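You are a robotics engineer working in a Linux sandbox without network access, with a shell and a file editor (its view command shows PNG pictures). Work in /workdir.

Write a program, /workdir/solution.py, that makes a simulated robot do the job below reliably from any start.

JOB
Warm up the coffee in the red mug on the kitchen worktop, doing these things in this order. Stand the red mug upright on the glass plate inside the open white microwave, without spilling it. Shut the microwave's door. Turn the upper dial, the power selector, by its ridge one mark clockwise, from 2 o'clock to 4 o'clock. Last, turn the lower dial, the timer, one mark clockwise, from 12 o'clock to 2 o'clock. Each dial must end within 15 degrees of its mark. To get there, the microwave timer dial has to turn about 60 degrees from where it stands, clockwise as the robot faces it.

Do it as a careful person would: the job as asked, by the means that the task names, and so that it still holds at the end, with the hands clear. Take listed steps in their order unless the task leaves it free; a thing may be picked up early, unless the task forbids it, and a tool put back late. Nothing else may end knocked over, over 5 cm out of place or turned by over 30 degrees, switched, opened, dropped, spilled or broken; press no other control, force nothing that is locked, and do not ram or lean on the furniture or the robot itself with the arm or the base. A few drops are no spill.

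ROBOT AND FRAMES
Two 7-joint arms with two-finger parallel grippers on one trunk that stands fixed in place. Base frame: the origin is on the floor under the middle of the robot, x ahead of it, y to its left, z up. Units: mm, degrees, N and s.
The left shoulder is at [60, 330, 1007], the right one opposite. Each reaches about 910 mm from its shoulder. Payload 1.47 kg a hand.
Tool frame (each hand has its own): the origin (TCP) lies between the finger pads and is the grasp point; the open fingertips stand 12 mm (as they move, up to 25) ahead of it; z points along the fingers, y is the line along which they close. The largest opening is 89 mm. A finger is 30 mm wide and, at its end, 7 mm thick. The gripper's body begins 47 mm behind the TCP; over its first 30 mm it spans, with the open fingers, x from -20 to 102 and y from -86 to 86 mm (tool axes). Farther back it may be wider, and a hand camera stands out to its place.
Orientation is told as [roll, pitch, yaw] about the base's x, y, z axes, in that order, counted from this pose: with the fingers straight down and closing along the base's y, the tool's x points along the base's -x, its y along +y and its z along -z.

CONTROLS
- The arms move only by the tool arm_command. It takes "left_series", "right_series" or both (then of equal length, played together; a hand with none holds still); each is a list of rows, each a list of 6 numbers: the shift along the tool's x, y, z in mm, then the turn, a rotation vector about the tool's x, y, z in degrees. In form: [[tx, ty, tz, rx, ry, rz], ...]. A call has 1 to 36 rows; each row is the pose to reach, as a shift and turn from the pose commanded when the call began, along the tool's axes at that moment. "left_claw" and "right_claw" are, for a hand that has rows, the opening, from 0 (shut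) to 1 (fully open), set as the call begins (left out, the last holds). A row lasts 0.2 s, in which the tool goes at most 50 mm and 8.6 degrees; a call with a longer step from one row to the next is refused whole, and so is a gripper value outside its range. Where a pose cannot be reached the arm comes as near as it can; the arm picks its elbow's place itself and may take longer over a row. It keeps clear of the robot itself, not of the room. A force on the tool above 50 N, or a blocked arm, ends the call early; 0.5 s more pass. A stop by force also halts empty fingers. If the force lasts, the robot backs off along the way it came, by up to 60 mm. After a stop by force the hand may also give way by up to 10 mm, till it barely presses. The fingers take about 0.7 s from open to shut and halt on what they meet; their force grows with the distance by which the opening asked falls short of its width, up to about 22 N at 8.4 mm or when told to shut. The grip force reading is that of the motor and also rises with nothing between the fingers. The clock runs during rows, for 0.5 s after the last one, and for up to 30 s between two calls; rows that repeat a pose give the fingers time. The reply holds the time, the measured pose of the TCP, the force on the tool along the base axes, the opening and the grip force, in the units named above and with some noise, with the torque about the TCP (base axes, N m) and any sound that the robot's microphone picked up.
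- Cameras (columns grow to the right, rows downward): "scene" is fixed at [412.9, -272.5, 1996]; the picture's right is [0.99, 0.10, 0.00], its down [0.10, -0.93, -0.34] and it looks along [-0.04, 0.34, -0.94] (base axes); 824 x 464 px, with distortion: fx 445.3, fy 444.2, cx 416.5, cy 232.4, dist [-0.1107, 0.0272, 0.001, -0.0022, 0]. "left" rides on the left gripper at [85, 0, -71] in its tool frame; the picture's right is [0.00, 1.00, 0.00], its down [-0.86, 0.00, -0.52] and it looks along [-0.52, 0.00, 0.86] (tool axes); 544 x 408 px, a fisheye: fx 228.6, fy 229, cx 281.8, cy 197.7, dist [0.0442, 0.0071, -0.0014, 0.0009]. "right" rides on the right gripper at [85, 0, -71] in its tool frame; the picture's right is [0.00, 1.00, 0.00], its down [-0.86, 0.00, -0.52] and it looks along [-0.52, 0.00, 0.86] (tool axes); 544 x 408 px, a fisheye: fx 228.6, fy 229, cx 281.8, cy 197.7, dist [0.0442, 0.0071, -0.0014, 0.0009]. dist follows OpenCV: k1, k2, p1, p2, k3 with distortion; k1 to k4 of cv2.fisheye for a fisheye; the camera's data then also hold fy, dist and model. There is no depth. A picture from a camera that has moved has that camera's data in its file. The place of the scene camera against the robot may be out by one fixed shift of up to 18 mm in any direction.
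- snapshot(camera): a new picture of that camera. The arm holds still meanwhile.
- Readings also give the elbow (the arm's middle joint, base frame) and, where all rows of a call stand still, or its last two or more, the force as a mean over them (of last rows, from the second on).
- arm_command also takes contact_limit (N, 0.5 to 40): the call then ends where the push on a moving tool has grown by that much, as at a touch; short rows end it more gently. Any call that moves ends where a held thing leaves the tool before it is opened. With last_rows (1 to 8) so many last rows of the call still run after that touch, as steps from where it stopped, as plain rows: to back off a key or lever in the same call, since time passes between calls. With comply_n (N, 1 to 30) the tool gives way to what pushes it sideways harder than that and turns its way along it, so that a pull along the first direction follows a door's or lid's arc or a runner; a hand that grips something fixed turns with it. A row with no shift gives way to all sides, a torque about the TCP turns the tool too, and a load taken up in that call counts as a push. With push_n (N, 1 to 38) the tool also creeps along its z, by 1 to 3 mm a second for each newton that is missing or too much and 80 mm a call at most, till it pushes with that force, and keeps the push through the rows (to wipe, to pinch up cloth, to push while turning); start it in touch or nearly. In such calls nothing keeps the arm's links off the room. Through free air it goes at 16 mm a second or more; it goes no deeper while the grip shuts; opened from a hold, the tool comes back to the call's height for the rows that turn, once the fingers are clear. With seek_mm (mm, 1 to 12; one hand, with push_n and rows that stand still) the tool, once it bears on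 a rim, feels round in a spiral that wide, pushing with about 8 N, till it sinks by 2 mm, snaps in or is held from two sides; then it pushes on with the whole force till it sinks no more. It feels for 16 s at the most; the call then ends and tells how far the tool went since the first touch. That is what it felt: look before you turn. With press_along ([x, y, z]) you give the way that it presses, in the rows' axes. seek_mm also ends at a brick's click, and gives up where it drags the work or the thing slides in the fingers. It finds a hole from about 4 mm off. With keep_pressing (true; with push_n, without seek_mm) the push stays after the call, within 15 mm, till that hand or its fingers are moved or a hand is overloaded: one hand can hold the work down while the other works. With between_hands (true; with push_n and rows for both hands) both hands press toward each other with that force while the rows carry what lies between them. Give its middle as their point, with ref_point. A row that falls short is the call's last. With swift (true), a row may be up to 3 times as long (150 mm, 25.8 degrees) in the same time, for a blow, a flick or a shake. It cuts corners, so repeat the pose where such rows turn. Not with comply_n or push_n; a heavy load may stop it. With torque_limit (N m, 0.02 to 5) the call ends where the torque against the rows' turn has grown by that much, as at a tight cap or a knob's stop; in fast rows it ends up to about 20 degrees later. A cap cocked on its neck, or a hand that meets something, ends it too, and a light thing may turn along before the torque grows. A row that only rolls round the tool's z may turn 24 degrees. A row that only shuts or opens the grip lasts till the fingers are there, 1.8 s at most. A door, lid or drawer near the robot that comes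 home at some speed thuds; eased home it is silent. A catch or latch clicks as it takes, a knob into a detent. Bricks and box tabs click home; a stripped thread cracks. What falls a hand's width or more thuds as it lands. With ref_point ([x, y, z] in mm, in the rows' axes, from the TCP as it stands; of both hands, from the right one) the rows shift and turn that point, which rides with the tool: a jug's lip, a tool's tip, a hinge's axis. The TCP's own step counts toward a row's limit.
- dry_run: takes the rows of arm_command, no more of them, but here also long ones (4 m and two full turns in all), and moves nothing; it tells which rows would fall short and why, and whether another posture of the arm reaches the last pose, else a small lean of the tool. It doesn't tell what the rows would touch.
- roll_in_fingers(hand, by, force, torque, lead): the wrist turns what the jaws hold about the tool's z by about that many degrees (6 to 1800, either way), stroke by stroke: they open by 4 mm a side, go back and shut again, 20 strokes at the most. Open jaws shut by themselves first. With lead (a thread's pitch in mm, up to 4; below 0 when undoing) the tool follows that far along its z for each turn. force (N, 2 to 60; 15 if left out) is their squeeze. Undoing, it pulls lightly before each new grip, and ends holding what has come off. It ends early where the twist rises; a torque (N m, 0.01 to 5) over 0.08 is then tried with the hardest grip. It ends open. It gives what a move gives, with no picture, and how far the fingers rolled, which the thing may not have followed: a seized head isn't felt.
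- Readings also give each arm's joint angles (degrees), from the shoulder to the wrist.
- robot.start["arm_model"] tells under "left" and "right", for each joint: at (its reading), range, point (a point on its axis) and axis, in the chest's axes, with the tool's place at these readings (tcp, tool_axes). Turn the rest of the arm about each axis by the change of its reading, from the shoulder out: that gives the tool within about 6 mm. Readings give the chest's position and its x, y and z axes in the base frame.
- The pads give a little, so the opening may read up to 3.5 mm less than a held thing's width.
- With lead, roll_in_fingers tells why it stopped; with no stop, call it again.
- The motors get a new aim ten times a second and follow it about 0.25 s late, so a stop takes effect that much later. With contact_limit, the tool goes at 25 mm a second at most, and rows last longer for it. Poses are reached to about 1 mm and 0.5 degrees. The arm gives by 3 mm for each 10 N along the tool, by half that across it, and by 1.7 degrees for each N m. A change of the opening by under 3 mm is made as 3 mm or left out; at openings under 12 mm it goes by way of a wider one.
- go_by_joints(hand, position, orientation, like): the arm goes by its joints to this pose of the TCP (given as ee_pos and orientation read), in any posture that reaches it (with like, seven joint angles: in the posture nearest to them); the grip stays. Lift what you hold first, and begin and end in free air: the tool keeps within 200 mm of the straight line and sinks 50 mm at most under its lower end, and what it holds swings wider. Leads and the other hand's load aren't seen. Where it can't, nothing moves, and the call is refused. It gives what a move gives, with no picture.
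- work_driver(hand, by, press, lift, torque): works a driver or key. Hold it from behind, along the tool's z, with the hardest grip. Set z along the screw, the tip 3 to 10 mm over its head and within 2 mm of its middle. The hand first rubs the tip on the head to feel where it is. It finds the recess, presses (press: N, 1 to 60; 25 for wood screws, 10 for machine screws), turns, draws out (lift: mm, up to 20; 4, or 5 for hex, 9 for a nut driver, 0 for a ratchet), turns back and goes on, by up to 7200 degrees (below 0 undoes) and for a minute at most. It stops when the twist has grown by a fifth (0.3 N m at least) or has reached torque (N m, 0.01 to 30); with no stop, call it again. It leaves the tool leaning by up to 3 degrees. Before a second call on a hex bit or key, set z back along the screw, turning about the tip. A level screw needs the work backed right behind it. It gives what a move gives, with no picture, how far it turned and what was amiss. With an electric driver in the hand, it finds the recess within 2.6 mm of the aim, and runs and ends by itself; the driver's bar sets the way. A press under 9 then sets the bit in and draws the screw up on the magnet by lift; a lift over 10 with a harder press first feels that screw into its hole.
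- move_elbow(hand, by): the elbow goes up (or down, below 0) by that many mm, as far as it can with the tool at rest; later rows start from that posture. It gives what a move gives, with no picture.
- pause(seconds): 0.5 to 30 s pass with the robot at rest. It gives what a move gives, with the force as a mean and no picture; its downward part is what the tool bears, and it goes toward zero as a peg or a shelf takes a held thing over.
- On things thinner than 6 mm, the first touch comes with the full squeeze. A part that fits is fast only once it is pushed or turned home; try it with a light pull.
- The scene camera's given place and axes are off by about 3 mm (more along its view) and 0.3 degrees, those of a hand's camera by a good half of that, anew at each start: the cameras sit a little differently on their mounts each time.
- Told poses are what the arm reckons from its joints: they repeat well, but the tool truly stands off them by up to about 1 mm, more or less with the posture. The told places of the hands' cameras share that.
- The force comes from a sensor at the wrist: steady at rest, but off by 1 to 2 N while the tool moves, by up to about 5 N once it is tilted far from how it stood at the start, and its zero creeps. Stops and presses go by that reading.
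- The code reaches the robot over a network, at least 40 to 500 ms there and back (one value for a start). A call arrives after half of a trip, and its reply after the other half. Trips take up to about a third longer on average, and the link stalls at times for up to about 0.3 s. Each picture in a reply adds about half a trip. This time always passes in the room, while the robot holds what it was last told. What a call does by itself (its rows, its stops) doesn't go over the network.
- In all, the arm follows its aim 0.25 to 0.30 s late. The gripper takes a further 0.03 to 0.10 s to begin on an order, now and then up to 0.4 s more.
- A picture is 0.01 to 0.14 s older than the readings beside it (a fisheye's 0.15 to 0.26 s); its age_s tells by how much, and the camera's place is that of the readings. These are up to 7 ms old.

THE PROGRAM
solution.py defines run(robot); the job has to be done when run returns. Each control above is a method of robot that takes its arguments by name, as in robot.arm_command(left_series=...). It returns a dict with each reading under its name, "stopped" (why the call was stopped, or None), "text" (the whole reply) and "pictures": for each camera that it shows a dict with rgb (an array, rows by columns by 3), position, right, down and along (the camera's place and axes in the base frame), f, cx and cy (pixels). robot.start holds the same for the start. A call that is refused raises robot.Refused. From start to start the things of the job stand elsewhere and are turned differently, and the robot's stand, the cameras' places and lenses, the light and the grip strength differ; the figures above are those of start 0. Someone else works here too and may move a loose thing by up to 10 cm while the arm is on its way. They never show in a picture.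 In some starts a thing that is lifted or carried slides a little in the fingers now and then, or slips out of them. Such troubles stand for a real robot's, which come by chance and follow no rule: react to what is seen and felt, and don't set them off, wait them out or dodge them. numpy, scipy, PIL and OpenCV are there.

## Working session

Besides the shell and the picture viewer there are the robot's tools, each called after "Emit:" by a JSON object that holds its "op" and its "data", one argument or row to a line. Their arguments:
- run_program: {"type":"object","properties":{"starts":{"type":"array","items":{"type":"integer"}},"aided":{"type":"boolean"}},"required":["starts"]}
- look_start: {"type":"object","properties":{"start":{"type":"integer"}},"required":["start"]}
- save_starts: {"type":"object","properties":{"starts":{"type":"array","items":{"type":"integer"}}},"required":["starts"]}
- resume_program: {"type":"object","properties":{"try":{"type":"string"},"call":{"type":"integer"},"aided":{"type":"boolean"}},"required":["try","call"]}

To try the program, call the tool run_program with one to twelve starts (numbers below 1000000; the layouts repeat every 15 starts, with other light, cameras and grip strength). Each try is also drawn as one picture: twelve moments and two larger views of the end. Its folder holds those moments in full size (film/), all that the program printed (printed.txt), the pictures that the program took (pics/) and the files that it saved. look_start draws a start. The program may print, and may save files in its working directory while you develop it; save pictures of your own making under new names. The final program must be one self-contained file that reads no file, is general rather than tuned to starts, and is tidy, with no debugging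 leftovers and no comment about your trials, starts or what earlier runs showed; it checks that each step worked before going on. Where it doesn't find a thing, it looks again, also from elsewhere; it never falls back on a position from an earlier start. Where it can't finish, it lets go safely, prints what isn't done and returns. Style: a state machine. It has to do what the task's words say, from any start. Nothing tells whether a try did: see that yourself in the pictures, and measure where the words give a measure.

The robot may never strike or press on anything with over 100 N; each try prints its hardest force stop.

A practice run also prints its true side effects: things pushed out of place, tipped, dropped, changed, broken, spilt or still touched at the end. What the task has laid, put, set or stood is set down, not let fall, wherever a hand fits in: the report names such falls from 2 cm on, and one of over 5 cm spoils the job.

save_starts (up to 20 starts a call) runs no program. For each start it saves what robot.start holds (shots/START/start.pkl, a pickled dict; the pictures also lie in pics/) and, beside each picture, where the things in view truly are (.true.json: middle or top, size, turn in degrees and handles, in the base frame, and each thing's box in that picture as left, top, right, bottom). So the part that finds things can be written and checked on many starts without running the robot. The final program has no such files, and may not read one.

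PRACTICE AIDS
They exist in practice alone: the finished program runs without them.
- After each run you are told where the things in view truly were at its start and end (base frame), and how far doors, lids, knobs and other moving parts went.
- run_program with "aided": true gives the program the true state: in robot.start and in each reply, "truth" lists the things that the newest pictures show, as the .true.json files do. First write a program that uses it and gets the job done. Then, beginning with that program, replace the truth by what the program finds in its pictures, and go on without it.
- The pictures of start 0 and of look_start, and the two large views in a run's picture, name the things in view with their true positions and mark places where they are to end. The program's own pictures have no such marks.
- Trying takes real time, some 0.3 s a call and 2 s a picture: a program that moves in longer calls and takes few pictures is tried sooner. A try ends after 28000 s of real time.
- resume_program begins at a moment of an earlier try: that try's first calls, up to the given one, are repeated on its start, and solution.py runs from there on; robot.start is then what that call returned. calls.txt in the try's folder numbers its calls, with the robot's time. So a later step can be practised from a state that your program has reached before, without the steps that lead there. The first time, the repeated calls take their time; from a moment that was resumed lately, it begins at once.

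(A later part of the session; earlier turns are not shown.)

View /workdir/pics/a.png

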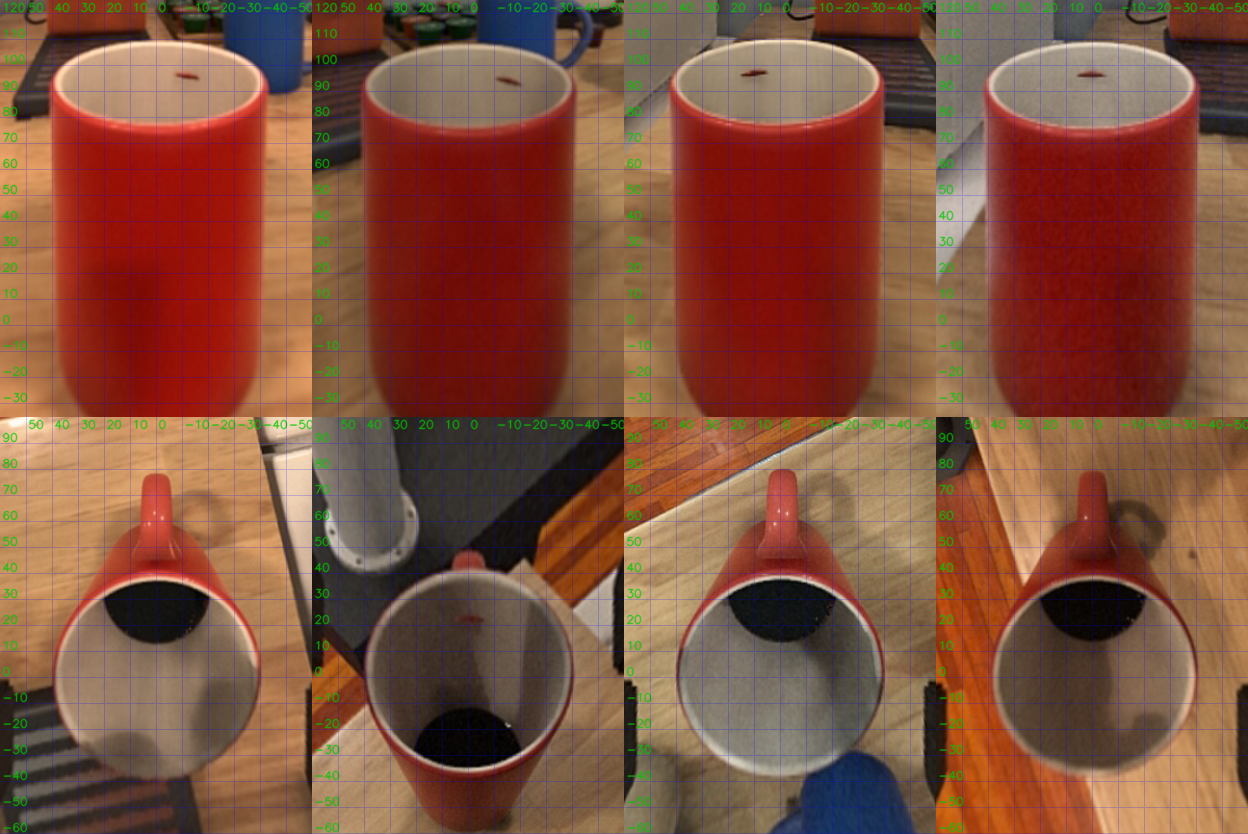

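```bash
cd /workdir; ls -la . src dev; wc -l src/*; cat dev/build.sh; cat src/a_geometry.py src/b_things.py
```

```text
.:
total 76
drwxr-xr-x  9 agent agent  4096 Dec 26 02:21 .
drwxr-xr-x 22 root  root   4096 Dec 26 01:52 ..
drwxr-xr-x  2 agent agent  4096 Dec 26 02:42 __pycache__
drwxr-xr-x  2 agent agent  4096 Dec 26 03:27 dev
drwxr-xr-x  2 agent agent  4096 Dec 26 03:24 pics
drwxr-xr-x 21 agent agent  4096 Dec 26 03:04 runs
drwxr-xr-x 17 agent agent  4096 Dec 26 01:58 shots
-rw-r--r--  1 agent agent 39682 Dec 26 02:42 solution.py
drwxr-xr-x  2 agent agent  4096 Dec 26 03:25 src
drwxr-xr-x  3 agent agent  4096 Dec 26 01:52 start0

dev:
total 84
drwxr-xr-x 2 agent agent 4096 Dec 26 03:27 .
drwxr-xr-x 9 agent agent 4096 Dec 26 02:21 ..
-rw-r--r-- 1 agent agent 2511 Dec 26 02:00 base.py
-rwxr-xr-x 1 agent agent  331 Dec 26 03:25 build.sh
-rw-r--r-- 1 agent agent 1384 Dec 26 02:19 calib.py
-rw-r--r-- 1 agent agent 3735 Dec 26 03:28 data.py
-rw-r--r-- 1 agent agent 1186 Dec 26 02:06 edges.py
-rw-r--r-- 1 agent agent 1525 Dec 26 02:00 explore1.py
-rw-r--r-- 1 agent agent  881 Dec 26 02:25 eyes_aided.py
-rw-r--r-- 1 agent agent 3805 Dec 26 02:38 fake.py
-rw-r--r-- 1 agent agent  695 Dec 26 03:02 inhand.py
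-rw-r--r-- 1 agent agent 1554 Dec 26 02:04 kin.py
-rw-r--r-- 1 agent agent 1307 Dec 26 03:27 learn.py
-rw-r--r-- 1 agent agent 2099 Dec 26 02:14 logwrap.py
-rw-r--r-- 1 agent agent 1603 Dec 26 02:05 ortho.py
-rw-r--r-- 1 agent agent 6016 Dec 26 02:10 plan.py
-rw-r--r-- 1 agent agent 2827 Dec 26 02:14 probe.py
-rw-r--r-- 1 agent agent  257 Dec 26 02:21 runwrap.py
-rw-r--r-- 1 agent agent  661 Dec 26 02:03 sheet.py
-rw-r--r-- 1 agent agent 1886 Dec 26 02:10 study.py

src:
total 64
drwxr-xr-x 2 agent agent 4096 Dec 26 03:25 .
drwxr-xr-x 9 agent agent 4096 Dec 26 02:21 ..
-rw-r--r-- 1 agent agent 3056 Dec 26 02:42 a_geometry.py
-rw-r--r-- 1 agent agent 2975 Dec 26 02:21 b_things.py
-rw-r--r-- 1 agent agent 9230 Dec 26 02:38 c_arm.py
-rw-r--r-- 1 agent agent 8900 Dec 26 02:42 d_rig.py
-rw-r--r-- 1 agent agent 7102 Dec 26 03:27 e1_view.py
-rw-r--r-- 1 agent agent 6396 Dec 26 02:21 f_moves.py
-rw-r--r-- 1 agent agent 5888 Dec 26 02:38 g_job.py
  102 src/a_geometry.py
   61 src/b_things.py
  172 src/c_arm.py
  177 src/d_rig.py
  134 src/e1_view.py
  121 src/f_moves.py
  150 src/g_job.py
  917 total
#!/bin/bash
cd /workdir/src
case $1 in
 aided) cat a_*.py b_*.py c_*.py d_*.py ../dev/eyes_aided.py f_*.py g_*.py ../dev/logwrap.py ../dev/runwrap.py > ../solution.py;;
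 log) cat [a-g]*_*.py ../dev/logwrap.py ../dev/runwrap.py > ../solution.py;;
 final) cat [a-g]*_*.py > ../solution.py;;
esac
python3 -m py_compile ../solution.py
"""Warm a mug of coffee: stand it in the microwave, shut the door, set power, set timer.

The microwave, the mug and the dials are found by fitting their outlines to the pictures.
Every move is first played through on a model of the arm and the kitchen, which decides
the hand and the posture.  Units are mm, degrees and N; poses are 4 x 4 matrices.
"""
from dataclasses import dataclass
from functools import partial
from itertools import islice, product

import cv2
import numpy as np
from scipy.ndimage import gaussian_filter1d, map_coordinates
from scipy.optimize import least_squares
from scipy.spatial.transform import Rotation

SIDES = ("left", "right")


class Setback(Exception):
    """A step did not work out."""


def other(side):
    return SIDES[side == "left"]


# ------------------------------------------------------------------------------ geometry

FINGERS_DOWN = np.diag([-1.0, 1.0, -1.0])
UP = np.array([0.0, 0.0, 1.0])


def pose(rotation, position):
    matrix = np.eye(4)
    matrix[:3, :3], matrix[:3, 3] = rotation, position
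    return matrix


def turn(axes, angles):
    return Rotation.from_euler(axes, angles, degrees=True).as_matrix()


def shifted(frame, shift):
    return pose(frame[:3, :3], frame[:3, 3] + shift)


def place(frame, points):
    """Points given in a frame, as seen from outside it."""
    return np.asarray(points, float) @ frame[:3, :3].T + frame[:3, 3]


def within(frame, points):
    """Points given outside a frame, as seen from it."""
    return (np.asarray(points, float) - frame[:3, 3]) @ frame[:3, :3]


def wrap(angle, period=360):
    return (angle + period / 2) % period - period / 2


def level(heading):
    """The level unit vector of a heading."""
    return turn("z", heading)[..., 0]


def heading_of(vector):
    return np.degrees(np.arctan2(vector[1], vector[0]))


def aim(heading, dip, roll=0):
    """Tool axes with the fingers along a heading and dipping; at roll 0 the camera is on top."""
    return turn("ZYZ", [heading, 90 + dip, 180 + roll])


def roll_pitch_yaw(tool):
    axes = tool[:3, :3] @ FINGERS_DOWN
    yaw = heading_of(axes[:, 0])
    pitch = heading_of((np.hypot(*axes[:2, 0]), -axes[2, 0]))
    return [float(heading_of((turn("ZY", [yaw, pitch]).T @ axes)[1:, 1])), float(pitch), float(yaw)]


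def blend(start, end, share):
    swing = Rotation.from_matrix(start[:3, :3].T @ end[:3, :3]).as_rotvec()
    return pose(start[:3, :3] @ Rotation.from_rotvec(share * swing).as_matrix(),
                (1 - share) * start[:3, 3] + share * end[:3, 3])


def steps(start, end, mm, degrees):
    """How many steps of the given size lie between two poses."""
    swing = Rotation.from_matrix(start[:3, :3].T @ end[:3, :3]).magnitude()
    return max(np.linalg.norm(end[:3, 3] - start[:3, 3]) / mm, np.degrees(swing) / degrees, 1e-6)


def densify(poses):
    path = [poses[0]]
    for start, end in zip(poses, poses[1:]):
        count = int(np.ceil(steps(start, end, 15, 4)))
        path += [blend(start, end, k / count) for k in range(1, count + 1)]
    return path


# ------------------------------------------------------------------------------ the things
# The oven frame stands on the floor under the microwave's front, in line with the plate's
# middle: x points into the microwave, y to the left.  A box is (x0, x1, y0, y1, z0, z1).

MOUTH_X, MOUTH_Y, MOUTH_Z = 30, (-154, 154), (887, 1092)
PLATE, PLATE_RADIUS = np.array([180.0, 0.0, 902.0]), 98.5
FRIDGE_Z, WORKTOP_Z = 850, 910
HINGE, DOOR_WIDTH = np.array([0.0, 181.0, 0.0]), 346
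DIALS = {"power": (np.array([0.0, -221.0, 1044.0]), 120), "timer": (np.array([0.0, -221.0, 947.0]), 60)}
KNOB_FACE, RIDGE_FACE = 22, 32
MUG_RADIUS, MUG_HEIGHT = 39, 95

KITCHEN = np.array([
    (MOUTH_X, 366, MOUTH_Y[1], 183, 858, 1120),      # microwave: left wall
    (MOUTH_X, 366, -275, MOUTH_Y[0], 858, 1120),     # right wall
    (MOUTH_X, 366, -275, 183, MOUTH_Z[1], 1137),     # roof, with the towel on it
    (MOUTH_X, 366, -275, 183, 858, MOUTH_Z[0]),      # floor
    (320, 366, -275, 183, 858, 1120),                # back
    (85, 275, -90, 90, 890, PLATE[2]),               # plate
    (0, MOUTH_X, -275, -166, 862, 1120),             # panel
    (-186, 366, -319, 223, 0, FRIDGE_Z),             # fridge
    (-230, -186, 70, 180, 0, 830),                   # its handle
    (-189, 411, -1800, -357, 0, WORKTOP_Z),          # worktop
    (-225, -189, -1800, -377, 0, 850),               # drawer handles
    (11, 346, -595, -459, 910, 935),                 # coffee maker: tray
    (21, 346, -595, -459, 1045, 1160),               # head
    (136, 346, -595, -459, 910, 1160),               # column
    (18, 104, -772, -655, 910, 1005),                # blue mug
    (-62, 46, -917, -795, 910, 1005),                # cream mug
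    (116, 346, -1130, -607, 910, 1160),              # pods and kettle
    (66, 411, -297, 303, 1390, 2100),                # wall cupboard
    (-54, 406, 313, 1000, 0, 930),                   # ironing board
], float)
KNOBS = np.array([(-RIDGE_FACE, 0, -243, -199, 925, 1066)], float)
DOOR = np.array([(0, 28, -DOOR_WIDTH, 0, 866, 1118), (-46, 0, -326, -308, 885, 1097)], float)
STAND = np.array([                                   # base frame
    (-170, 160, -450, 450, 0, 750),                  # platform
    (-160, -80, -40, 40, 740, 1700),                 # mast
    (-170, 20, -90, 90, 1460, 1700),                 # head
    (-2000, -330, -2000, 2000, 0, 2000),             # the unseen room behind the robot
], float)


@dataclass
class Kitchen:
    """What is known of the room.  The mug's frame is at its foot, with x toward the handle."""
    oven: np.ndarray = None
    door: float = None
    mug: np.ndarray = None


def door_frame(oven, angle):
    return oven @ pose(turn("z", -angle), HINGE)


def mug_balls(mug):
    """The mug and its handle as balls (x, y, z, radius)."""
    balls = np.array([(0, 0, 44, 41), (0, 0, 62, 45), (58, 0, 42, 20), (58, 0, 70, 20)], float)
    return np.column_stack([place(mug, balls[:, :3]), balls[:, 3]])
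```

```bash
cd /workdir; cat src/c_arm.py src/d_rig.py
```

```text
# ------------------------------------------------------------------------------ arm model

# The right arm, standing straight, as balls about its shoulder: link, x, y, z, radius.
ARM_BALLS = np.array([
    (1, 0, 0, -200, 55), (1, 0, 0, -100, 52), (1, 0, 0, 0, 55),
    (2, 0, 85, 0, 50), (2, 0, 80, 70, 50), (2, 0, 35, 115, 52),
    (3, 0, 0, 130, 50), (3, 0, 0, 195, 50), (3, 25, 0, 250, 50), (3, 52, 0, 293, 52), (3, 52, 35, 293, 47),
    (4, 52, -65, 293, 47), (4, 22, -70, 350, 44), (4, -15, -55, 410, 44), (4, -25, 15, 420, 48),
    (5, -25, 0, 485, 46), (5, -25, -45, 540, 34), (5, -25, -55, 590, 33), (5, -25, -45, 635, 40),
    (6, -25, 0, 635, 42), (6, -25, 35, 635, 42), (6, -65, 15, 645, 46), (6, -101, 0, 650, 46),
    (6, -101, 0, 700, 42),
], float)
FULL_OPENING = 89
TRAVEL_ROOM, AMPLE_ROOM, LEAST_ROOM = 30, 25, 8


def fingertip(opening):
    """How far the fingertips stand ahead of the TCP."""
    return 25 - 13 * (opening / FULL_OPENING) ** 2


def hand_balls(opening):
    """The gripper as balls in the tool frame; the first two are its camera and bracket."""
    tip = fingertip(opening)
    balls = [(92, 0, -82, 18), (60, 0, -102, 9), (-49, 0, -88, 6), (-49, 0, -112, 6),
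             (0, 0, -150, 42), (0, 0, -72, 26)]
    for sign in (1, -1):
        balls += [(0, sign * 20, -120, 35), (0, sign * 27, -72, 26),
                  (0, sign * (40 + 0.38 * opening), tip - 68, 12), (0, sign * (14 + opening / 2), tip - 45, 12)]
        balls += [(x, sign * (1 + opening / 2), tip - back, 7) for x in (-8, 8) for back in (8, 24)]
    return np.array(balls, float)


class Arm:
    """Kinematics of one arm, for many postures (rows of joint angles in radians) at once."""

    def __init__(self, start, side):
        model = start["arm_model"][side]
        chest = pose(np.array(start["chest axes"]).T, start["chest position"])
        self.low, self.high = np.radians(model["range"]).T
        self.points = place(chest, model["point"])
        self.axes = np.array(model["axis"]) @ chest[:3, :3].T
        self.axes /= np.linalg.norm(self.axes, axis=1, keepdims=True)
        tool = pose(Rotation.from_matrix(np.array(model["tool_axes"]).T).as_matrix(), model["tcp"])
        straight = self.links(-np.radians([model["at"]]))
        self.points, self.axes = (part[0] for part in self.joints(straight))
        self.tool = straight[0, 7] @ chest @ tool
        mirror = (1, 1 if side == "right" else -1, 1)
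        self.centres = (ARM_BALLS[:, 1:4] * mirror) @ chest[:3, :3].T + self.points[0]

    def links(self, postures):
        """How each link has moved from the reference posture."""
        turns = Rotation.from_rotvec((postures[:, :, None] * self.axes).reshape(-1, 3))
        turns = turns.as_matrix().reshape(-1, 7, 3, 3)
        links = np.tile(np.eye(4), (len(postures), 8, 1, 1))
        links[:, 1:, :3, :3] = turns
        links[:, 1:, :3, 3] = self.points - np.einsum("nkij,kj->nki", turns, self.points)
        for k in range(2, 8):
            links[:, k] = links[:, k - 1] @ links[:, k]
        return links

    def joints(self, links):
        turns = links[:, :7, :3, :3]
        return (np.einsum("nkij,kj->nki", turns, self.points) + links[:, :7, :3, 3],
                np.einsum("nkij,kj->nki", turns, self.axes))

    def tool_poses(self, postures):
        return (self.links(postures.reshape(-1, 7))[:, 7] @ self.tool).reshape(*postures.shape[:-1], 4, 4)

    def balls(self, postures, hand):
        """Centres, radii and link numbers of the balls of the arm and of the given hand."""
        link = np.r_[ARM_BALLS[:, 0].astype(int), [7] * len(hand)]
        frames = self.links(postures)[:, link]
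        centres = np.vstack([self.centres, place(self.tool, hand[:, :3])])
        centres = np.einsum("nkij,kj->nki", frames[..., :3, :3], centres) + frames[..., :3, 3]
        return centres, np.r_[ARM_BALLS[:, 4], hand[:, 3]], link

    def solve(self, postures, goal, rounds):
        """Go to a pose with the least joint motion, as the arm does; tells which got there."""
        for _ in range(rounds):
            links = self.links(postures)
            tools = links[:, 7] @ self.tool
            swing = Rotation.from_matrix(goal[..., :3, :3] @ tools[:, :3, :3].transpose(0, 2, 1))
            error = np.hstack([(goal[..., :3, 3] - tools[:, :3, 3]) / 1000, swing.as_rotvec()])
            points, axes = self.joints(links)
            gain = np.concatenate([np.cross(axes, tools[:, None, :3, 3] - points) / 1000, axes], 2)
            square = gain.transpose(0, 2, 1) @ gain + 1e-4 * np.eye(6)
            step = (gain @ np.linalg.solve(square, error[..., None]))[..., 0]
            step /= np.maximum(1, np.abs(step).max(1, keepdims=True) / 0.4)
            postures = np.clip(postures + step, self.low, self.high)
        return postures, np.abs(error).max(1) < 1e-3

    def easy(self, postures):
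        """Which postures keep away from the joints' limits."""
        return np.minimum(postures - self.low, self.high - postures).min(-1) > np.radians(4)

    def postures_for(self, goal, near):
        seeds = np.random.default_rng(0).uniform(0.8 * self.low, 0.8 * self.high, (120, 7))
        postures, there = self.solve(np.vstack([near, seeds]), goal, 30)
        return postures[there & self.easy(postures)]

    def follow(self, postures, paths):
        """The joint tracks along a dense path (or one for each posture), where they run smoothly."""
        tracks = postures[:, None]
        paths = np.broadcast_to(paths, (len(postures), *np.shape(paths)[-3:]))
        while len(tracks) and tracks.shape[1] < paths.shape[1]:
            after, there = self.solve(tracks[:, -1], paths[:, tracks.shape[1]], 4)
            good = there & self.easy(after) & (np.abs(after - tracks[:, -1]).max(1) < np.radians(11))
            tracks, paths = np.concatenate([tracks, after[:, None]], 1)[good], paths[good]
        return tracks


def box_gaps(points, boxes):
    """The distance of each point from the nearest box."""
    points, boxes = points.astype(np.float32)[..., None, :], boxes.astype(np.float32)
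    outside = np.maximum(np.maximum(boxes[:, 0::2] - points, points - boxes[:, 1::2]), 0)
    return np.sqrt(np.einsum("...i,...i", outside, outside).min(-1))


@dataclass
class Obstacles:
    """What a move has to keep clear of.  The door has one frame, or one for each step."""
    oven: np.ndarray
    boxes: np.ndarray
    doors: np.ndarray
    balls: np.ndarray

    def gaps(self, centres, radii):
        """Gaps of balls whose centres are given as (..., step, ball, 3)."""
        by_door = (centres - self.doors[:, None, :3, 3]) @ self.doors[:, :3, :3]
        by_ball = np.linalg.norm(centres[..., None, :] - self.balls[:, :3], axis=-1) - self.balls[:, 3]
        return np.minimum.reduce([box_gaps(within(self.oven, centres), self.boxes),
                                  box_gaps(by_door, DOOR), by_ball.min(-1)]) - radii

    def room(self, arm, tracks, hand, with_hand=True):
        """The least gap along each joint track, from the kitchen and from the robot itself."""
        centres, radii, link = arm.balls(tracks.reshape(-1, 7), hand)
        centres = centres.reshape(*tracks.shape[:2], -1, 3)
        outer = (link > 1) & (with_hand | (link < 7))
        order = np.arange(len(link))
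        i, j = np.nonzero((link[:, None] - link >= 3) & (order[:, None] - order > 9))
        own = np.linalg.norm(centres[:, :, i] - centres[:, :, j], axis=-1) - radii[i] - radii[j]
        stand = box_gaps(centres[:, :, link > 1], STAND) - radii[link > 1]
        kitchen = self.gaps(centres[:, :, outer], radii[outer])
        return np.concatenate([own, stand, kitchen], 2).min((1, 2))


def find_ways(arm, start, goals, obstacles, hand, by_joints):
    """Joint tracks through free air from a posture to the tool pose of the goals, the best first.

    Curves are tried at random.  Unless the arm goes by its joints, only the tool follows the
    curve, and the track is what the arm makes of it.
    """
    def room(tracks):
        return np.concatenate([[]] + [obstacles.room(arm, tracks[k:k + 30], hand) for k in range(0, len(tracks), 30)])

    margin = min(TRAVEL_ROOM, room(start[None, None])[0] - 3, room(goals[:, None]).max() - 3)
    rng = np.random.default_rng(0)
    for spread, count in ((0.15, 30), (0.4, 150), (0.7, 300), (1.0, 500)):
        ends = goals[rng.integers(min(len(goals), count // 5), size=count), None]
        share = np.linspace(0, 1, 20 + int(12 * np.abs(ends - start).max() + 20 * spread))[:, None]
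        first, second = rng.normal(0, spread, (2, count, 1, 7)) * rng.random((count, 1, 1))
        tracks = start + share * (ends - start) + first * np.sin(np.pi * share) + second * np.sin(2 * np.pi * share) / 2
        tracks = tracks[arm.easy(tracks[:, 1:]).all(1)]
        tracks = tracks[room(tracks[:, ::4]) >= margin]
        if len(tracks) and not by_joints:
            tracks = arm.follow(np.tile(start, (len(tracks), 1)), arm.tool_poses(tracks))
        gaps = room(tracks)
        effort = np.linalg.norm(np.diff(tracks, axis=1) * (2, 2, 1.5, 1.5, 1, 1, 0.5), axis=2).sum(1)
        yield from [tracks[k] for k in np.argsort(10 * effort - np.minimum(gaps, 50)) if gaps[k] >= margin][:6]


# ------------------------------------------------------------------------------ the robot

ROW_LIMIT = 36
REST = {"left": np.array([250, 560, 1270]), "right": np.array([250, -560, 1270])}


@dataclass
class Move:
    """A way for one hand through named poses, and the postures from which the arm can take it."""
    side: str
    poses: dict
    opening: float = FULL_OPENING
    load: np.ndarray = None          # the mug's frame in the tool frame, while it is carried
    carry: tuple = ()                # the poses through which it is carried
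    doors: list = None               # the door's angle at each pose, if the move swings it
    touches: str = None              # the thing that the hand is meant to reach
    recipe: partial = None           # makes the same move for a mug that stands elsewhere
    postures: np.ndarray = None
    room: float = 0

    def __getitem__(self, name):
        return self.poses[name]


class Rig:
    """The robot, with its latest readings and the means to move it safely."""

    def __init__(self, robot, kitchen):
        self.robot, self.kitchen, self.reading = robot, kitchen, robot.start
        self.arms = {side: Arm(robot.start, side) for side in SIDES}
        self.mount_error = {side: np.zeros(3) for side in SIDES}

    def tool(self, side):
        return pose(turn("xyz", self.reading[side + "_orientation"]) @ FINGERS_DOWN, self.reading[side + "_ee_pos"])

    def posture(self, side):
        return np.radians(self.reading[side + "_joint angles"])

    def opening(self, side):
        return self.reading[side + "_width"]

    def force(self, side):
        return np.array(self.reading[side + "_wrist_force"])

    def body(self, side):
        centres, radii, _ = self.arms[side].balls(self.posture(side)[None], hand_balls(self.opening(side)))
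        return np.column_stack([centres[0], radii])

    def rests(self, side):
        return np.linalg.norm(self.tool(side)[:3, 3] - REST[side]) < 20

    def waits_for_other(self, move):
        """Whether the other arm has yet to make room for a move."""
        return "rest" not in move.poses and not self.rests(other(move.side))

    def obstacles(self, move, on_the_way=False):
        kitchen = self.kitchen
        doors, touches = (None, None) if on_the_way else (move.doors, move.touches)
        balls = self.body(other(move.side))[:3 if self.waits_for_other(move) else None] + (0, 0, 0, 20)
        if kitchen.mug is not None and touches != "mug":
            balls = np.vstack([balls, mug_balls(kitchen.mug)])
        frames = np.array([door_frame(kitchen.oven, angle) for angle in doors or [kitchen.door]])
        return Obstacles(kitchen.oven, KITCHEN if touches == "dial" else np.vstack([KITCHEN, KNOBS]), frames, balls)

    def rehearse(self, move, posture=None):
        """Play a move through on the model and tell its room; with no posture given, note the good ones."""
        arm, hand = self.arms[move.side], hand_balls(move.opening)
        path = list(move.poses.values()) if move.doors else densify(list(move.poses.values()))
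        obstacles = self.obstacles(move)
        sweeps = [(hand, path)]
        if move.carry:
            sweeps.append((mug_balls(move.load), densify([move[name] for name in move.carry])))
        for balls, way in sweeps:
            if obstacles.gaps(np.array([place(step, balls[:, :3]) for step in way]), balls[:, 3]).min() < 0.5:
                return 0
        now = self.posture(move.side)
        postures = arm.postures_for(path[0], now) if posture is None else arm.solve(posture[None], path[0], 8)[0]
        tracks = arm.follow(postures, path)
        if not len(tracks):
            return 0
        room = obstacles.room(arm, tracks, hand, with_hand=False)
        if posture is None:
            effort = np.linalg.norm(tracks[:, 0] - now, axis=1) + np.abs(np.diff(tracks, axis=1)).max(2).sum(1)
            order = np.argsort(4 * effort - np.minimum(room, 2 * AMPLE_ROOM))
            move.postures = tracks[order[room[order] >= min(AMPLE_ROOM, room.max() - 3)], 0]
        return room.max()

    def feasible(self, moves, least=LEAST_ROOM):
        """The moves that can be done: those with ample room in their order, then the rest."""
        tight = []
        for move in moves:
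            move.room = self.rehearse(move)
            if move.room >= AMPLE_ROOM:
                yield move
            elif move.room >= least:
                tight.append(move)
        yield from sorted(tight, key=lambda move: -move.room)

    def begin(self, moves):
        """Bring a hand to the start of the first move that can be done; None if there is none."""
        passed_over = []
        for move in islice(self.feasible(moves), 6):
            if self.travel(move, by_joints=False):
                return move
            passed_over.append(move)
        return next((move for move in passed_over if self.travel(move, by_joints=True)), None)

    def rest(self, side):
        """Take an arm out of the other's way."""
        moves = (Move(side, {"rest": pose(aim(np.sign(REST[side][1]) * heading, 90, 180), REST[side])})
                 for heading in (50, 10, 90))
        if not self.rests(side) and not self.begin(moves):
            raise Setback(f"the {side} arm finds no way to its place of rest")

    def travel(self, move, by_joints):
        """Go through free air to where a move begins, in a posture fit for it; False if there is no way."""
        side = move.side
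        for _ in range(6):
            hand = np.vstack([hand_balls(self.opening(side)), hand_balls(move.opening)[6:]])
            ways = find_ways(self.arms[side], self.posture(side), move.postures,
                             self.obstacles(move, on_the_way=True), hand, by_joints)
            least = max(LEAST_ROOM, min(AMPLE_ROOM, move.room) - 5)
            way = next((way for way in ways if self.rehearse(move, way[-1]) >= least), None)
            if way is None:
                return False
            if self.waits_for_other(move):
                self.rest(other(side))
                continue
            if abs(self.opening(side) - move.opening) > 3:
                self.grip(side, move.opening)
            if self.take(side, way, by_joints) and self.rehearse(move, self.posture(side)) >= LEAST_ROOM:
                return True
        return False

    def take(self, side, way, by_joints):
        """Go along a joint track piece by piece; False once the arm strays from it."""
        length = np.abs(np.diff(way, axis=0) * (1, 1, 1, 1, 0.8, 0.8, 0.3)).max(1).sum()
        for piece in np.array_split(way[1:], int(length / np.radians(25 if by_joints else 40)) + 1):
            tools = self.arms[side].tool_poses(piece)
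            if by_joints:
                try:
                    self.reading = self.robot.go_by_joints(hand=side, position=tools[-1, :3, 3].tolist(),
                                                           orientation=roll_pitch_yaw(tools[-1]),
                                                           like=np.degrees(piece[-1]).tolist())
                except self.robot.Refused:
                    return False
            else:
                self.glide(side, tools, mm=35)
            if self.reading["stopped"]:
                raise Setback(f"the {side} arm was stopped on its way: {self.reading['stopped']}")
            if np.abs(self.posture(side) - piece[-1]).max() > np.radians(8):
                return False
        return True

    def glide(self, side, poses, mm=25, degrees=7, hold=0, **options):
        """Go through poses, easing in and out, with rows of at most the given size; tells why it stopped."""
        poses = [self.tool(side), *poses]
        marks = np.cumsum([0] + [steps(a, b, mm, degrees) for a, b in zip(poses, poses[1:])])
        calls = int(np.ceil(1.5 * marks[-1] / (ROW_LIMIT - hold)))
        for first, last in zip(*(np.linspace(0, marks[-1], calls + 1)[k:] for k in (0, 1))):
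            time = np.linspace(0, 1, int(np.ceil(1.5 * (last - first))) + 1)[1:]
            back, rows = np.linalg.inv(self.tool(side)), []
            for mark in np.interp(first + (last - first) * time ** 2 * (3 - 2 * time), marks, range(len(poses))):
                k = min(int(mark), len(poses) - 2)
                step = back @ blend(poses[k], poses[k + 1], mark - k)
                rows.append([*step[:3, 3].tolist(), *Rotation.from_matrix(step[:3, :3]).as_rotvec(degrees=True).tolist()])
            self.reading = self.robot.arm_command(**{side + "_series": rows + rows[-1:] * hold}, **options)
            if self.reading["stopped"]:
                break
        return self.reading["stopped"]

    def grip(self, side, opening):
        """Set the fingers and wait for them."""
        self.reading = self.robot.arm_command(**{side + "_series": [[0.0] * 6] * 5, side + "_claw": opening / FULL_OPENING})
        return self.opening(side)
```

```bash
cd /workdir; cat src/e1_view.py src/f_moves.py
```

```text
# ------------------------------------------------------------------------------ pictures
# An outline is an array of samples, each a point, the edge's direction there, and the
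# direction toward the side on which the picture's channel is the higher.

def segment(start, end, inward, spacing=12):
    start, end = np.array([start, end], float)
    length = np.linalg.norm(end - start)
    count = max(3, int(length / spacing))
    points = start + (np.arange(count)[:, None] + 0.5) / count * (end - start)
    return np.stack(np.broadcast_arrays(points, (end - start) / length, inward), 1)


def arc(centre, radius, headings, inward=None):
    """Part of a level circle; the channel is higher inside it unless told otherwise."""
    outward = level(np.reshape(headings, (-1, 1)))
    inward = -outward if inward is None else inward
    return np.stack(np.broadcast_arrays(centre + radius * outward, np.cross(UP, outward), inward), 1)


def placed(frame, outline):
    """An outline given in a frame, as seen from outside it."""
    turned = outline @ frame[:3, :3].T
    turned[:, 0] += frame[:3, 3]
    return turned


def camera_pose(picture):
    return pose(np.column_stack([picture[name] for name in ("right", "down", "along")]), picture["position"])


class View:
    """One picture, its channels, and where things fall in it."""

    def __init__(self, picture, camera, robot_balls):
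        self.position, self.axes = camera[:3, 3], camera[:3, :3].T
        self.focal, self.centre = np.array([[picture["f"], picture["fy"]], [picture["cx"], picture["cy"]]])
        self.dist, self.fisheye = picture["dist"], picture["model"] == "fisheye"
        red, green, blue = cv2.split(cv2.GaussianBlur(picture["rgb"].astype(np.float32), (0, 0), 0.7))
        self.light = np.sqrt((red + green + blue) / 3)
        self.white = np.sqrt(np.minimum.reduce([red, green, blue]))
        self.red = 10 * (red - green - 1.5 * np.maximum(green - blue, 0)) / (red + green + 20)
        self.depth = np.full(red.shape, 1e5, np.float32)
        rays = robot_balls[:, :3] - self.position
        distances = np.linalg.norm(rays, axis=1)
        for k in np.argsort(-distances):
            radius = robot_balls[k, 3] + 9
            if distances[k] > 1.3 * radius and rays[k] @ self.axes[2] > radius / 2:
                across = np.linalg.svd(rays[k, None])[2][1:] * radius / np.sqrt(1 - (radius / distances[k]) ** 2)
                rim = self.project(robot_balls[k, :3] + level(np.arange(0, 360, 15)[:, None])[:, :2] @ across)
                cv2.fillConvexPoly(self.depth, rim.clip(-5000, 5000).astype(np.int32), distances[k])

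    def project(self, points):
        x, y, z = np.moveaxis((points - self.position) @ self.axes.T, -1, 0)
        k = self.dist
        if self.fisheye:
            off_axis = np.hypot(x, y) + 1e-9
            angle = np.arctan2(off_axis, z)
            gain = angle * np.polyval([*k[::-1], 1], np.minimum(angle, 1.3) ** 2) / off_axis
            u, v = x * gain, y * gain
        else:
            x, y = x / np.maximum(z, 1), y / np.maximum(z, 1)
            square = np.minimum(x * x + y * y, 2)
            gain = np.polyval([k[4], k[1], k[0], 1], square)
            u = x * gain + 2 * k[2] * x * y + k[3] * (square + 2 * x * x)
            v = y * gain + 2 * k[3] * x * y + k[2] * (square + 2 * y * y)
        return np.stack([u, v], -1) * self.focal + self.centre

    def shows(self, points):
        """Which points lie in the picture and are not hidden by the robot."""
        rays = points - self.position
        distances, pixels = np.linalg.norm(rays, axis=-1), self.project(points)
        in_front = distances < map_coordinates(self.depth, [pixels[..., 1], pixels[..., 0]], order=0)
        return in_front & (rays @ self.axes[2] > 0.48 * distances)

    def read(self, channel, pixels):
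        return map_coordinates(getattr(self, channel), [pixels[..., 1], pixels[..., 0]], order=1, mode="nearest")

    def edges(self, channel, outline, reach, signed=True):
        """Seek an outline's edges within so many pixels: their pixels, normals and strengths."""
        pixels, ahead, inside = (self.project(outline[:, 0] + step) for step in (0, outline[:, 1], outline[:, 2]))
        normals = (ahead - pixels)[:, ::-1] * (-1, 1)
        normals /= np.linalg.norm(normals, axis=1, keepdims=True) + 1e-9
        normals *= np.where(((inside - pixels) * normals).sum(1, keepdims=True) < 0, -1, 1)
        offsets = np.arange(-reach - 1, reach + 1.01, 0.25)
        profiles = self.read(channel, pixels[:, None] + offsets[:, None] * normals[:, None])
        slopes = 4 * gaussian_filter1d(profiles, 2.5, axis=1, order=1, mode="nearest")
        slopes = slopes if signed else np.abs(slopes)
        peaks = slopes * (slopes >= np.roll(slopes, 1, 1)) * (slopes >= np.roll(slopes, -1, 1))
        peaks[:, [0, -1]] = 0
        best = np.argmax(peaks * np.exp(-0.5 * (offsets / reach) ** 2), 1)
        return pixels + offsets[best, None] * normals, normals, np.maximum(peaks[np.arange(len(best)), best], 0)


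@dataclass
class Part:
    """An outline to be found in a view; frame() places it for given values of the unknowns."""
    view: View
    channel: str
    outline: np.ndarray
    frame: callable
    signed: bool = True


def fit(parts, guess, slack, reaches, clear=0.3):
    """Fit outlines to their views.  Gives the unknowns and the share of samples that lie on an edge."""
    def misses(values):
        return [((part.view.project(place(part.frame(values), part.outline[:, 0])) - pixels) * normals).sum(1)
                for part, (pixels, normals, _) in zip(parts, edges)]

    values = guess = np.array(guess, float)
    for reach in reaches:
        edges = [part.view.edges(part.channel, placed(part.frame(values), part.outline), reach, part.signed) for part in parts]
        weights = np.minimum(np.concatenate([strengths for *_, strengths in edges]) / clear, 1)
        values = least_squares(lambda x: np.r_[weights * np.concatenate(misses(x)), (x - guess) / slack], values,
                               x_scale=slack, loss="cauchy", f_scale=max(0.6, reach / 4), max_nfev=20).x
    return values, np.sum(weights * (np.abs(np.concatenate(misses(values))) < 1.5)) / max(len(weights), 10)


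def unblocked(viewpoint, points, boxes):
    """Which points can be seen from a viewpoint past some boxes."""
    rays = (points - viewpoint)[:, None] + 1e-6
    ends = (boxes[:, 0::2] + 7 - viewpoint) / rays, (boxes[:, 1::2] - 7 - viewpoint) / rays
    entry, leave = np.minimum(*ends).max(-1), np.maximum(*ends).min(-1)
    return ~((entry < leave) & (entry < 1) & (leave > 0)).any(1)


def mount_error(view, tool):
    """How far a hand's camera is off its told place, judged by the edges of the open fingers."""
    outline = np.concatenate([edge for y in (-44.4, 44.4) for edge in (
        segment((13.6, y, 10), (-9.4, y, 10), UP, 1.6), segment((-13.4, y, 6), (-13.4, y, -20), (-1, 0, 0), 1.8))])
    part = Part(view, "light", outline, lambda error: tool @ pose(np.eye(3), -error))
    return fit([part], (0, 0, 0), 4, (12, 8, 4, 2, 2), clear=1)


# ------------------------------------------------------------------------------ the moves
# The microwave is too low for a grip from above, and a grip from the side needs the handle
# to point away from the hand.  So the mug is first stood ready with a grip from above.

SIDE_DIP, SIDE_GRIP_HEIGHT, TOP_GRIP_HEIGHT = 12, 42, 73
HANDLE_LEEWAY = 40               # how far the handle may point off the line between the fingers
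LIFT = 12
LANE_X = -125                    # the mug is carried sideways this far in front of the microwave
READY_PLACES = [(-120, -425, WORKTOP_Z), (-66, -70, FRIDGE_Z), (-120, -520, WORKTOP_Z)]
DIAL_OPENING = 20


def lane(start, end):
    """Corners of the mug's way between two places, both at carrying height (oven frame)."""
    if abs(start[1] - end[1]) < 120 and max(start[1], end[1]) > -150:
        return []
    inner = np.sign(end[1] - start[1]) * min(60, abs(end[1] - start[1]) / 3)
    height = max(start[2], end[2])
    return [(LANE_X, start[1] + inner, height), (LANE_X, end[1] - inner, height)]


def loading_move(oven, side, heading, last_heading, depth, mug):
    """Take the mug from the side and stand it on the plate."""
    def grip(foot, toward):
        return oven @ pose(aim(toward, SIDE_DIP), np.add(foot, SIDE_GRIP_HEIGHT * UP))

    foot = within(oven, mug[:3, 3])
    goal = np.array([depth, 0, PLATE[2]])
    lifted = np.array([*foot[:2], max(foot[2], goal[2]) + LIFT])
    entry = goal - (depth + 70) * level(last_heading) + LIFT * UP
    poses = {"look": grip(foot - 100 * level(heading) + 110 * UP, heading),
             "hover": grip(foot - 85 * level(heading) + 10 * UP, heading),
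             "grasp": grip(foot, heading), "lift": grip(lifted, heading)}
    for k, corner in enumerate(lane(lifted, entry)):
        poses[f"lane {k}"] = grip(corner, heading + (last_heading - heading) * 0.7 * k)
    poses.update(entry=grip(entry, last_heading), over=grip(goal + LIFT * UP, last_heading))
    carry = tuple(poses)[3:]
    poses.update(down=grip(goal, last_heading), out=grip(entry - 8 * UP, last_heading))
    return Move(side, poses, load=np.linalg.inv(poses["grasp"]) @ mug, carry=carry, touches="mug",
                recipe=partial(loading_move, oven, side, heading, last_heading, depth))


def loading_moves(oven, mug, turned_at_will=False):
    """The ways to load the mug; if it may be turned at will, its handle is set straight ahead."""
    handle = heading_of(oven[:3, :3].T @ mug[:3, 0])
    endings = [("left", 10), ("right", -8), ("right", 15), ("left", -3)]
    for depth, swing, (side, last) in product((165, 135), (0, -20, 20, -40, 40, -60, 60), endings):
        heading = last + swing
        if turned_at_will:
            turned = pose(oven[:3, :3] @ turn("z", heading), mug[:3, 3])
            yield loading_move(oven, side, heading, last, depth, turned)
        elif abs(wrap(heading - handle)) <= HANDLE_LEEWAY:
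            yield loading_move(oven, side, heading, last, depth, mug)


def readying_move(oven, side, twist, long_way, goal, mug):
    """Take the mug from above and stand it in the given frame."""
    grip = pose(aim(twist, 90, 180), TOP_GRIP_HEIGHT * UP)
    start, end = np.linalg.inv(oven) @ mug, np.linalg.inv(oven) @ goal
    swing = wrap(heading_of(end[:, 0]) - heading_of(start[:, 0]))
    swing -= long_way * np.sign(swing) * 360
    height = max(start[2, 3], end[2, 3]) + LIFT
    lifted, over = (np.array([*frame[:2, 3], height]) for frame in (start, end))
    first, last = lane(lifted, over) or (lifted, over)

    def carried(foot, share):
        return oven @ pose(turn("z", share * swing) @ start[:3, :3], foot) @ grip

    poses = {"look": shifted(mug @ grip, 110 * UP), "hover": shifted(mug @ grip, 52 * UP),
             "grasp": mug @ grip, "lift": carried(lifted, 0)}
    for k, share in enumerate(np.linspace(0, 1, 4)):
        poses[f"lane {k}"] = carried(np.add(first, share * np.subtract(last, first)), share)
    poses["over"] = carried(over, 1)
    carry = tuple(poses)[3:]
    poses.update(down=goal @ grip, out=shifted(goal @ grip, 110 * UP))
    return Move(side, poses, load=np.linalg.inv(grip), carry=carry, touches="mug",
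                recipe=partial(readying_move, oven, side, twist, long_way, goal))


def readying_moves(oven, mug, goal):
    for side, slant, offset, long_way, flip in product(SIDES[::-1], (0, 22, -22), (0, 30, -30), (0, 1), (0, 180)):
        yield readying_move(oven, side, flip + offset, long_way, goal @ pose(turn("z", slant), 0), mug)


def door_move(oven, angle, side, radius, dip, first_heading, last_heading):
    """Push the door shut along its arc with the tips of the closed fingers."""
    angles = np.linspace(angle + 10, -1.5, int(angle / 2.5) + 6)
    tips = np.array([(x, y, fingertip(0)) for x in (-15, 15) for y in (-7, 7)])
    poses = {}
    for at in angles:
        door = door_frame(oven, at)
        axes = oven[:3, :3] @ aim(last_heading + (first_heading - last_heading) * at / 90, dip, 180)
        lead = (tips @ axes.T @ door[:3, 0]).max()
        poses[at] = pose(axes, place(door, (-lead, -radius, 1085)) + (UP @ -axes[:, 2]) * 20 * UP)
    return Move(side, poses, opening=0, doors=np.minimum(angles - 1, angle).tolist())


def door_moves(oven, angle):
    for dip, radius, first, (side, last) in product((50, 70), (250, 200), (-70, -40, -100),
                                                    (("left", -10), ("left", -40), ("right", 10))):
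        yield door_move(oven, angle, side, radius, dip, first, last)


def dial_pose(oven, name, angle, gap):
    """The tool in line with a dial's ridge, its fingertips this far from the knob's face."""
    return oven @ pose(aim(0, 0, angle), DIALS[name][0] - (KNOB_FACE + fingertip(DIAL_OPENING) + gap, 0, 0))


def dial_moves(oven, name, angle):
    mark = DIALS[name][1]
    for flip, side in product((0, 180), SIDES[::-1]):
        poses = {"look": dial_pose(oven, name, flip, 75), "hover": dial_pose(oven, name, flip + angle, 25),
                 "grasp": dial_pose(oven, name, flip + angle, 0), "turned": dial_pose(oven, name, flip + mark, 0),
                 "off": dial_pose(oven, name, flip + mark, 25), "out": dial_pose(oven, name, flip, 75)}
        yield Move(side, poses, opening=DIAL_OPENING, touches="dial")


def viewing_move(oven, side, heading, dip, position):
    return Move(side, {"look": oven @ pose(aim(heading, dip, 180), position)})
```

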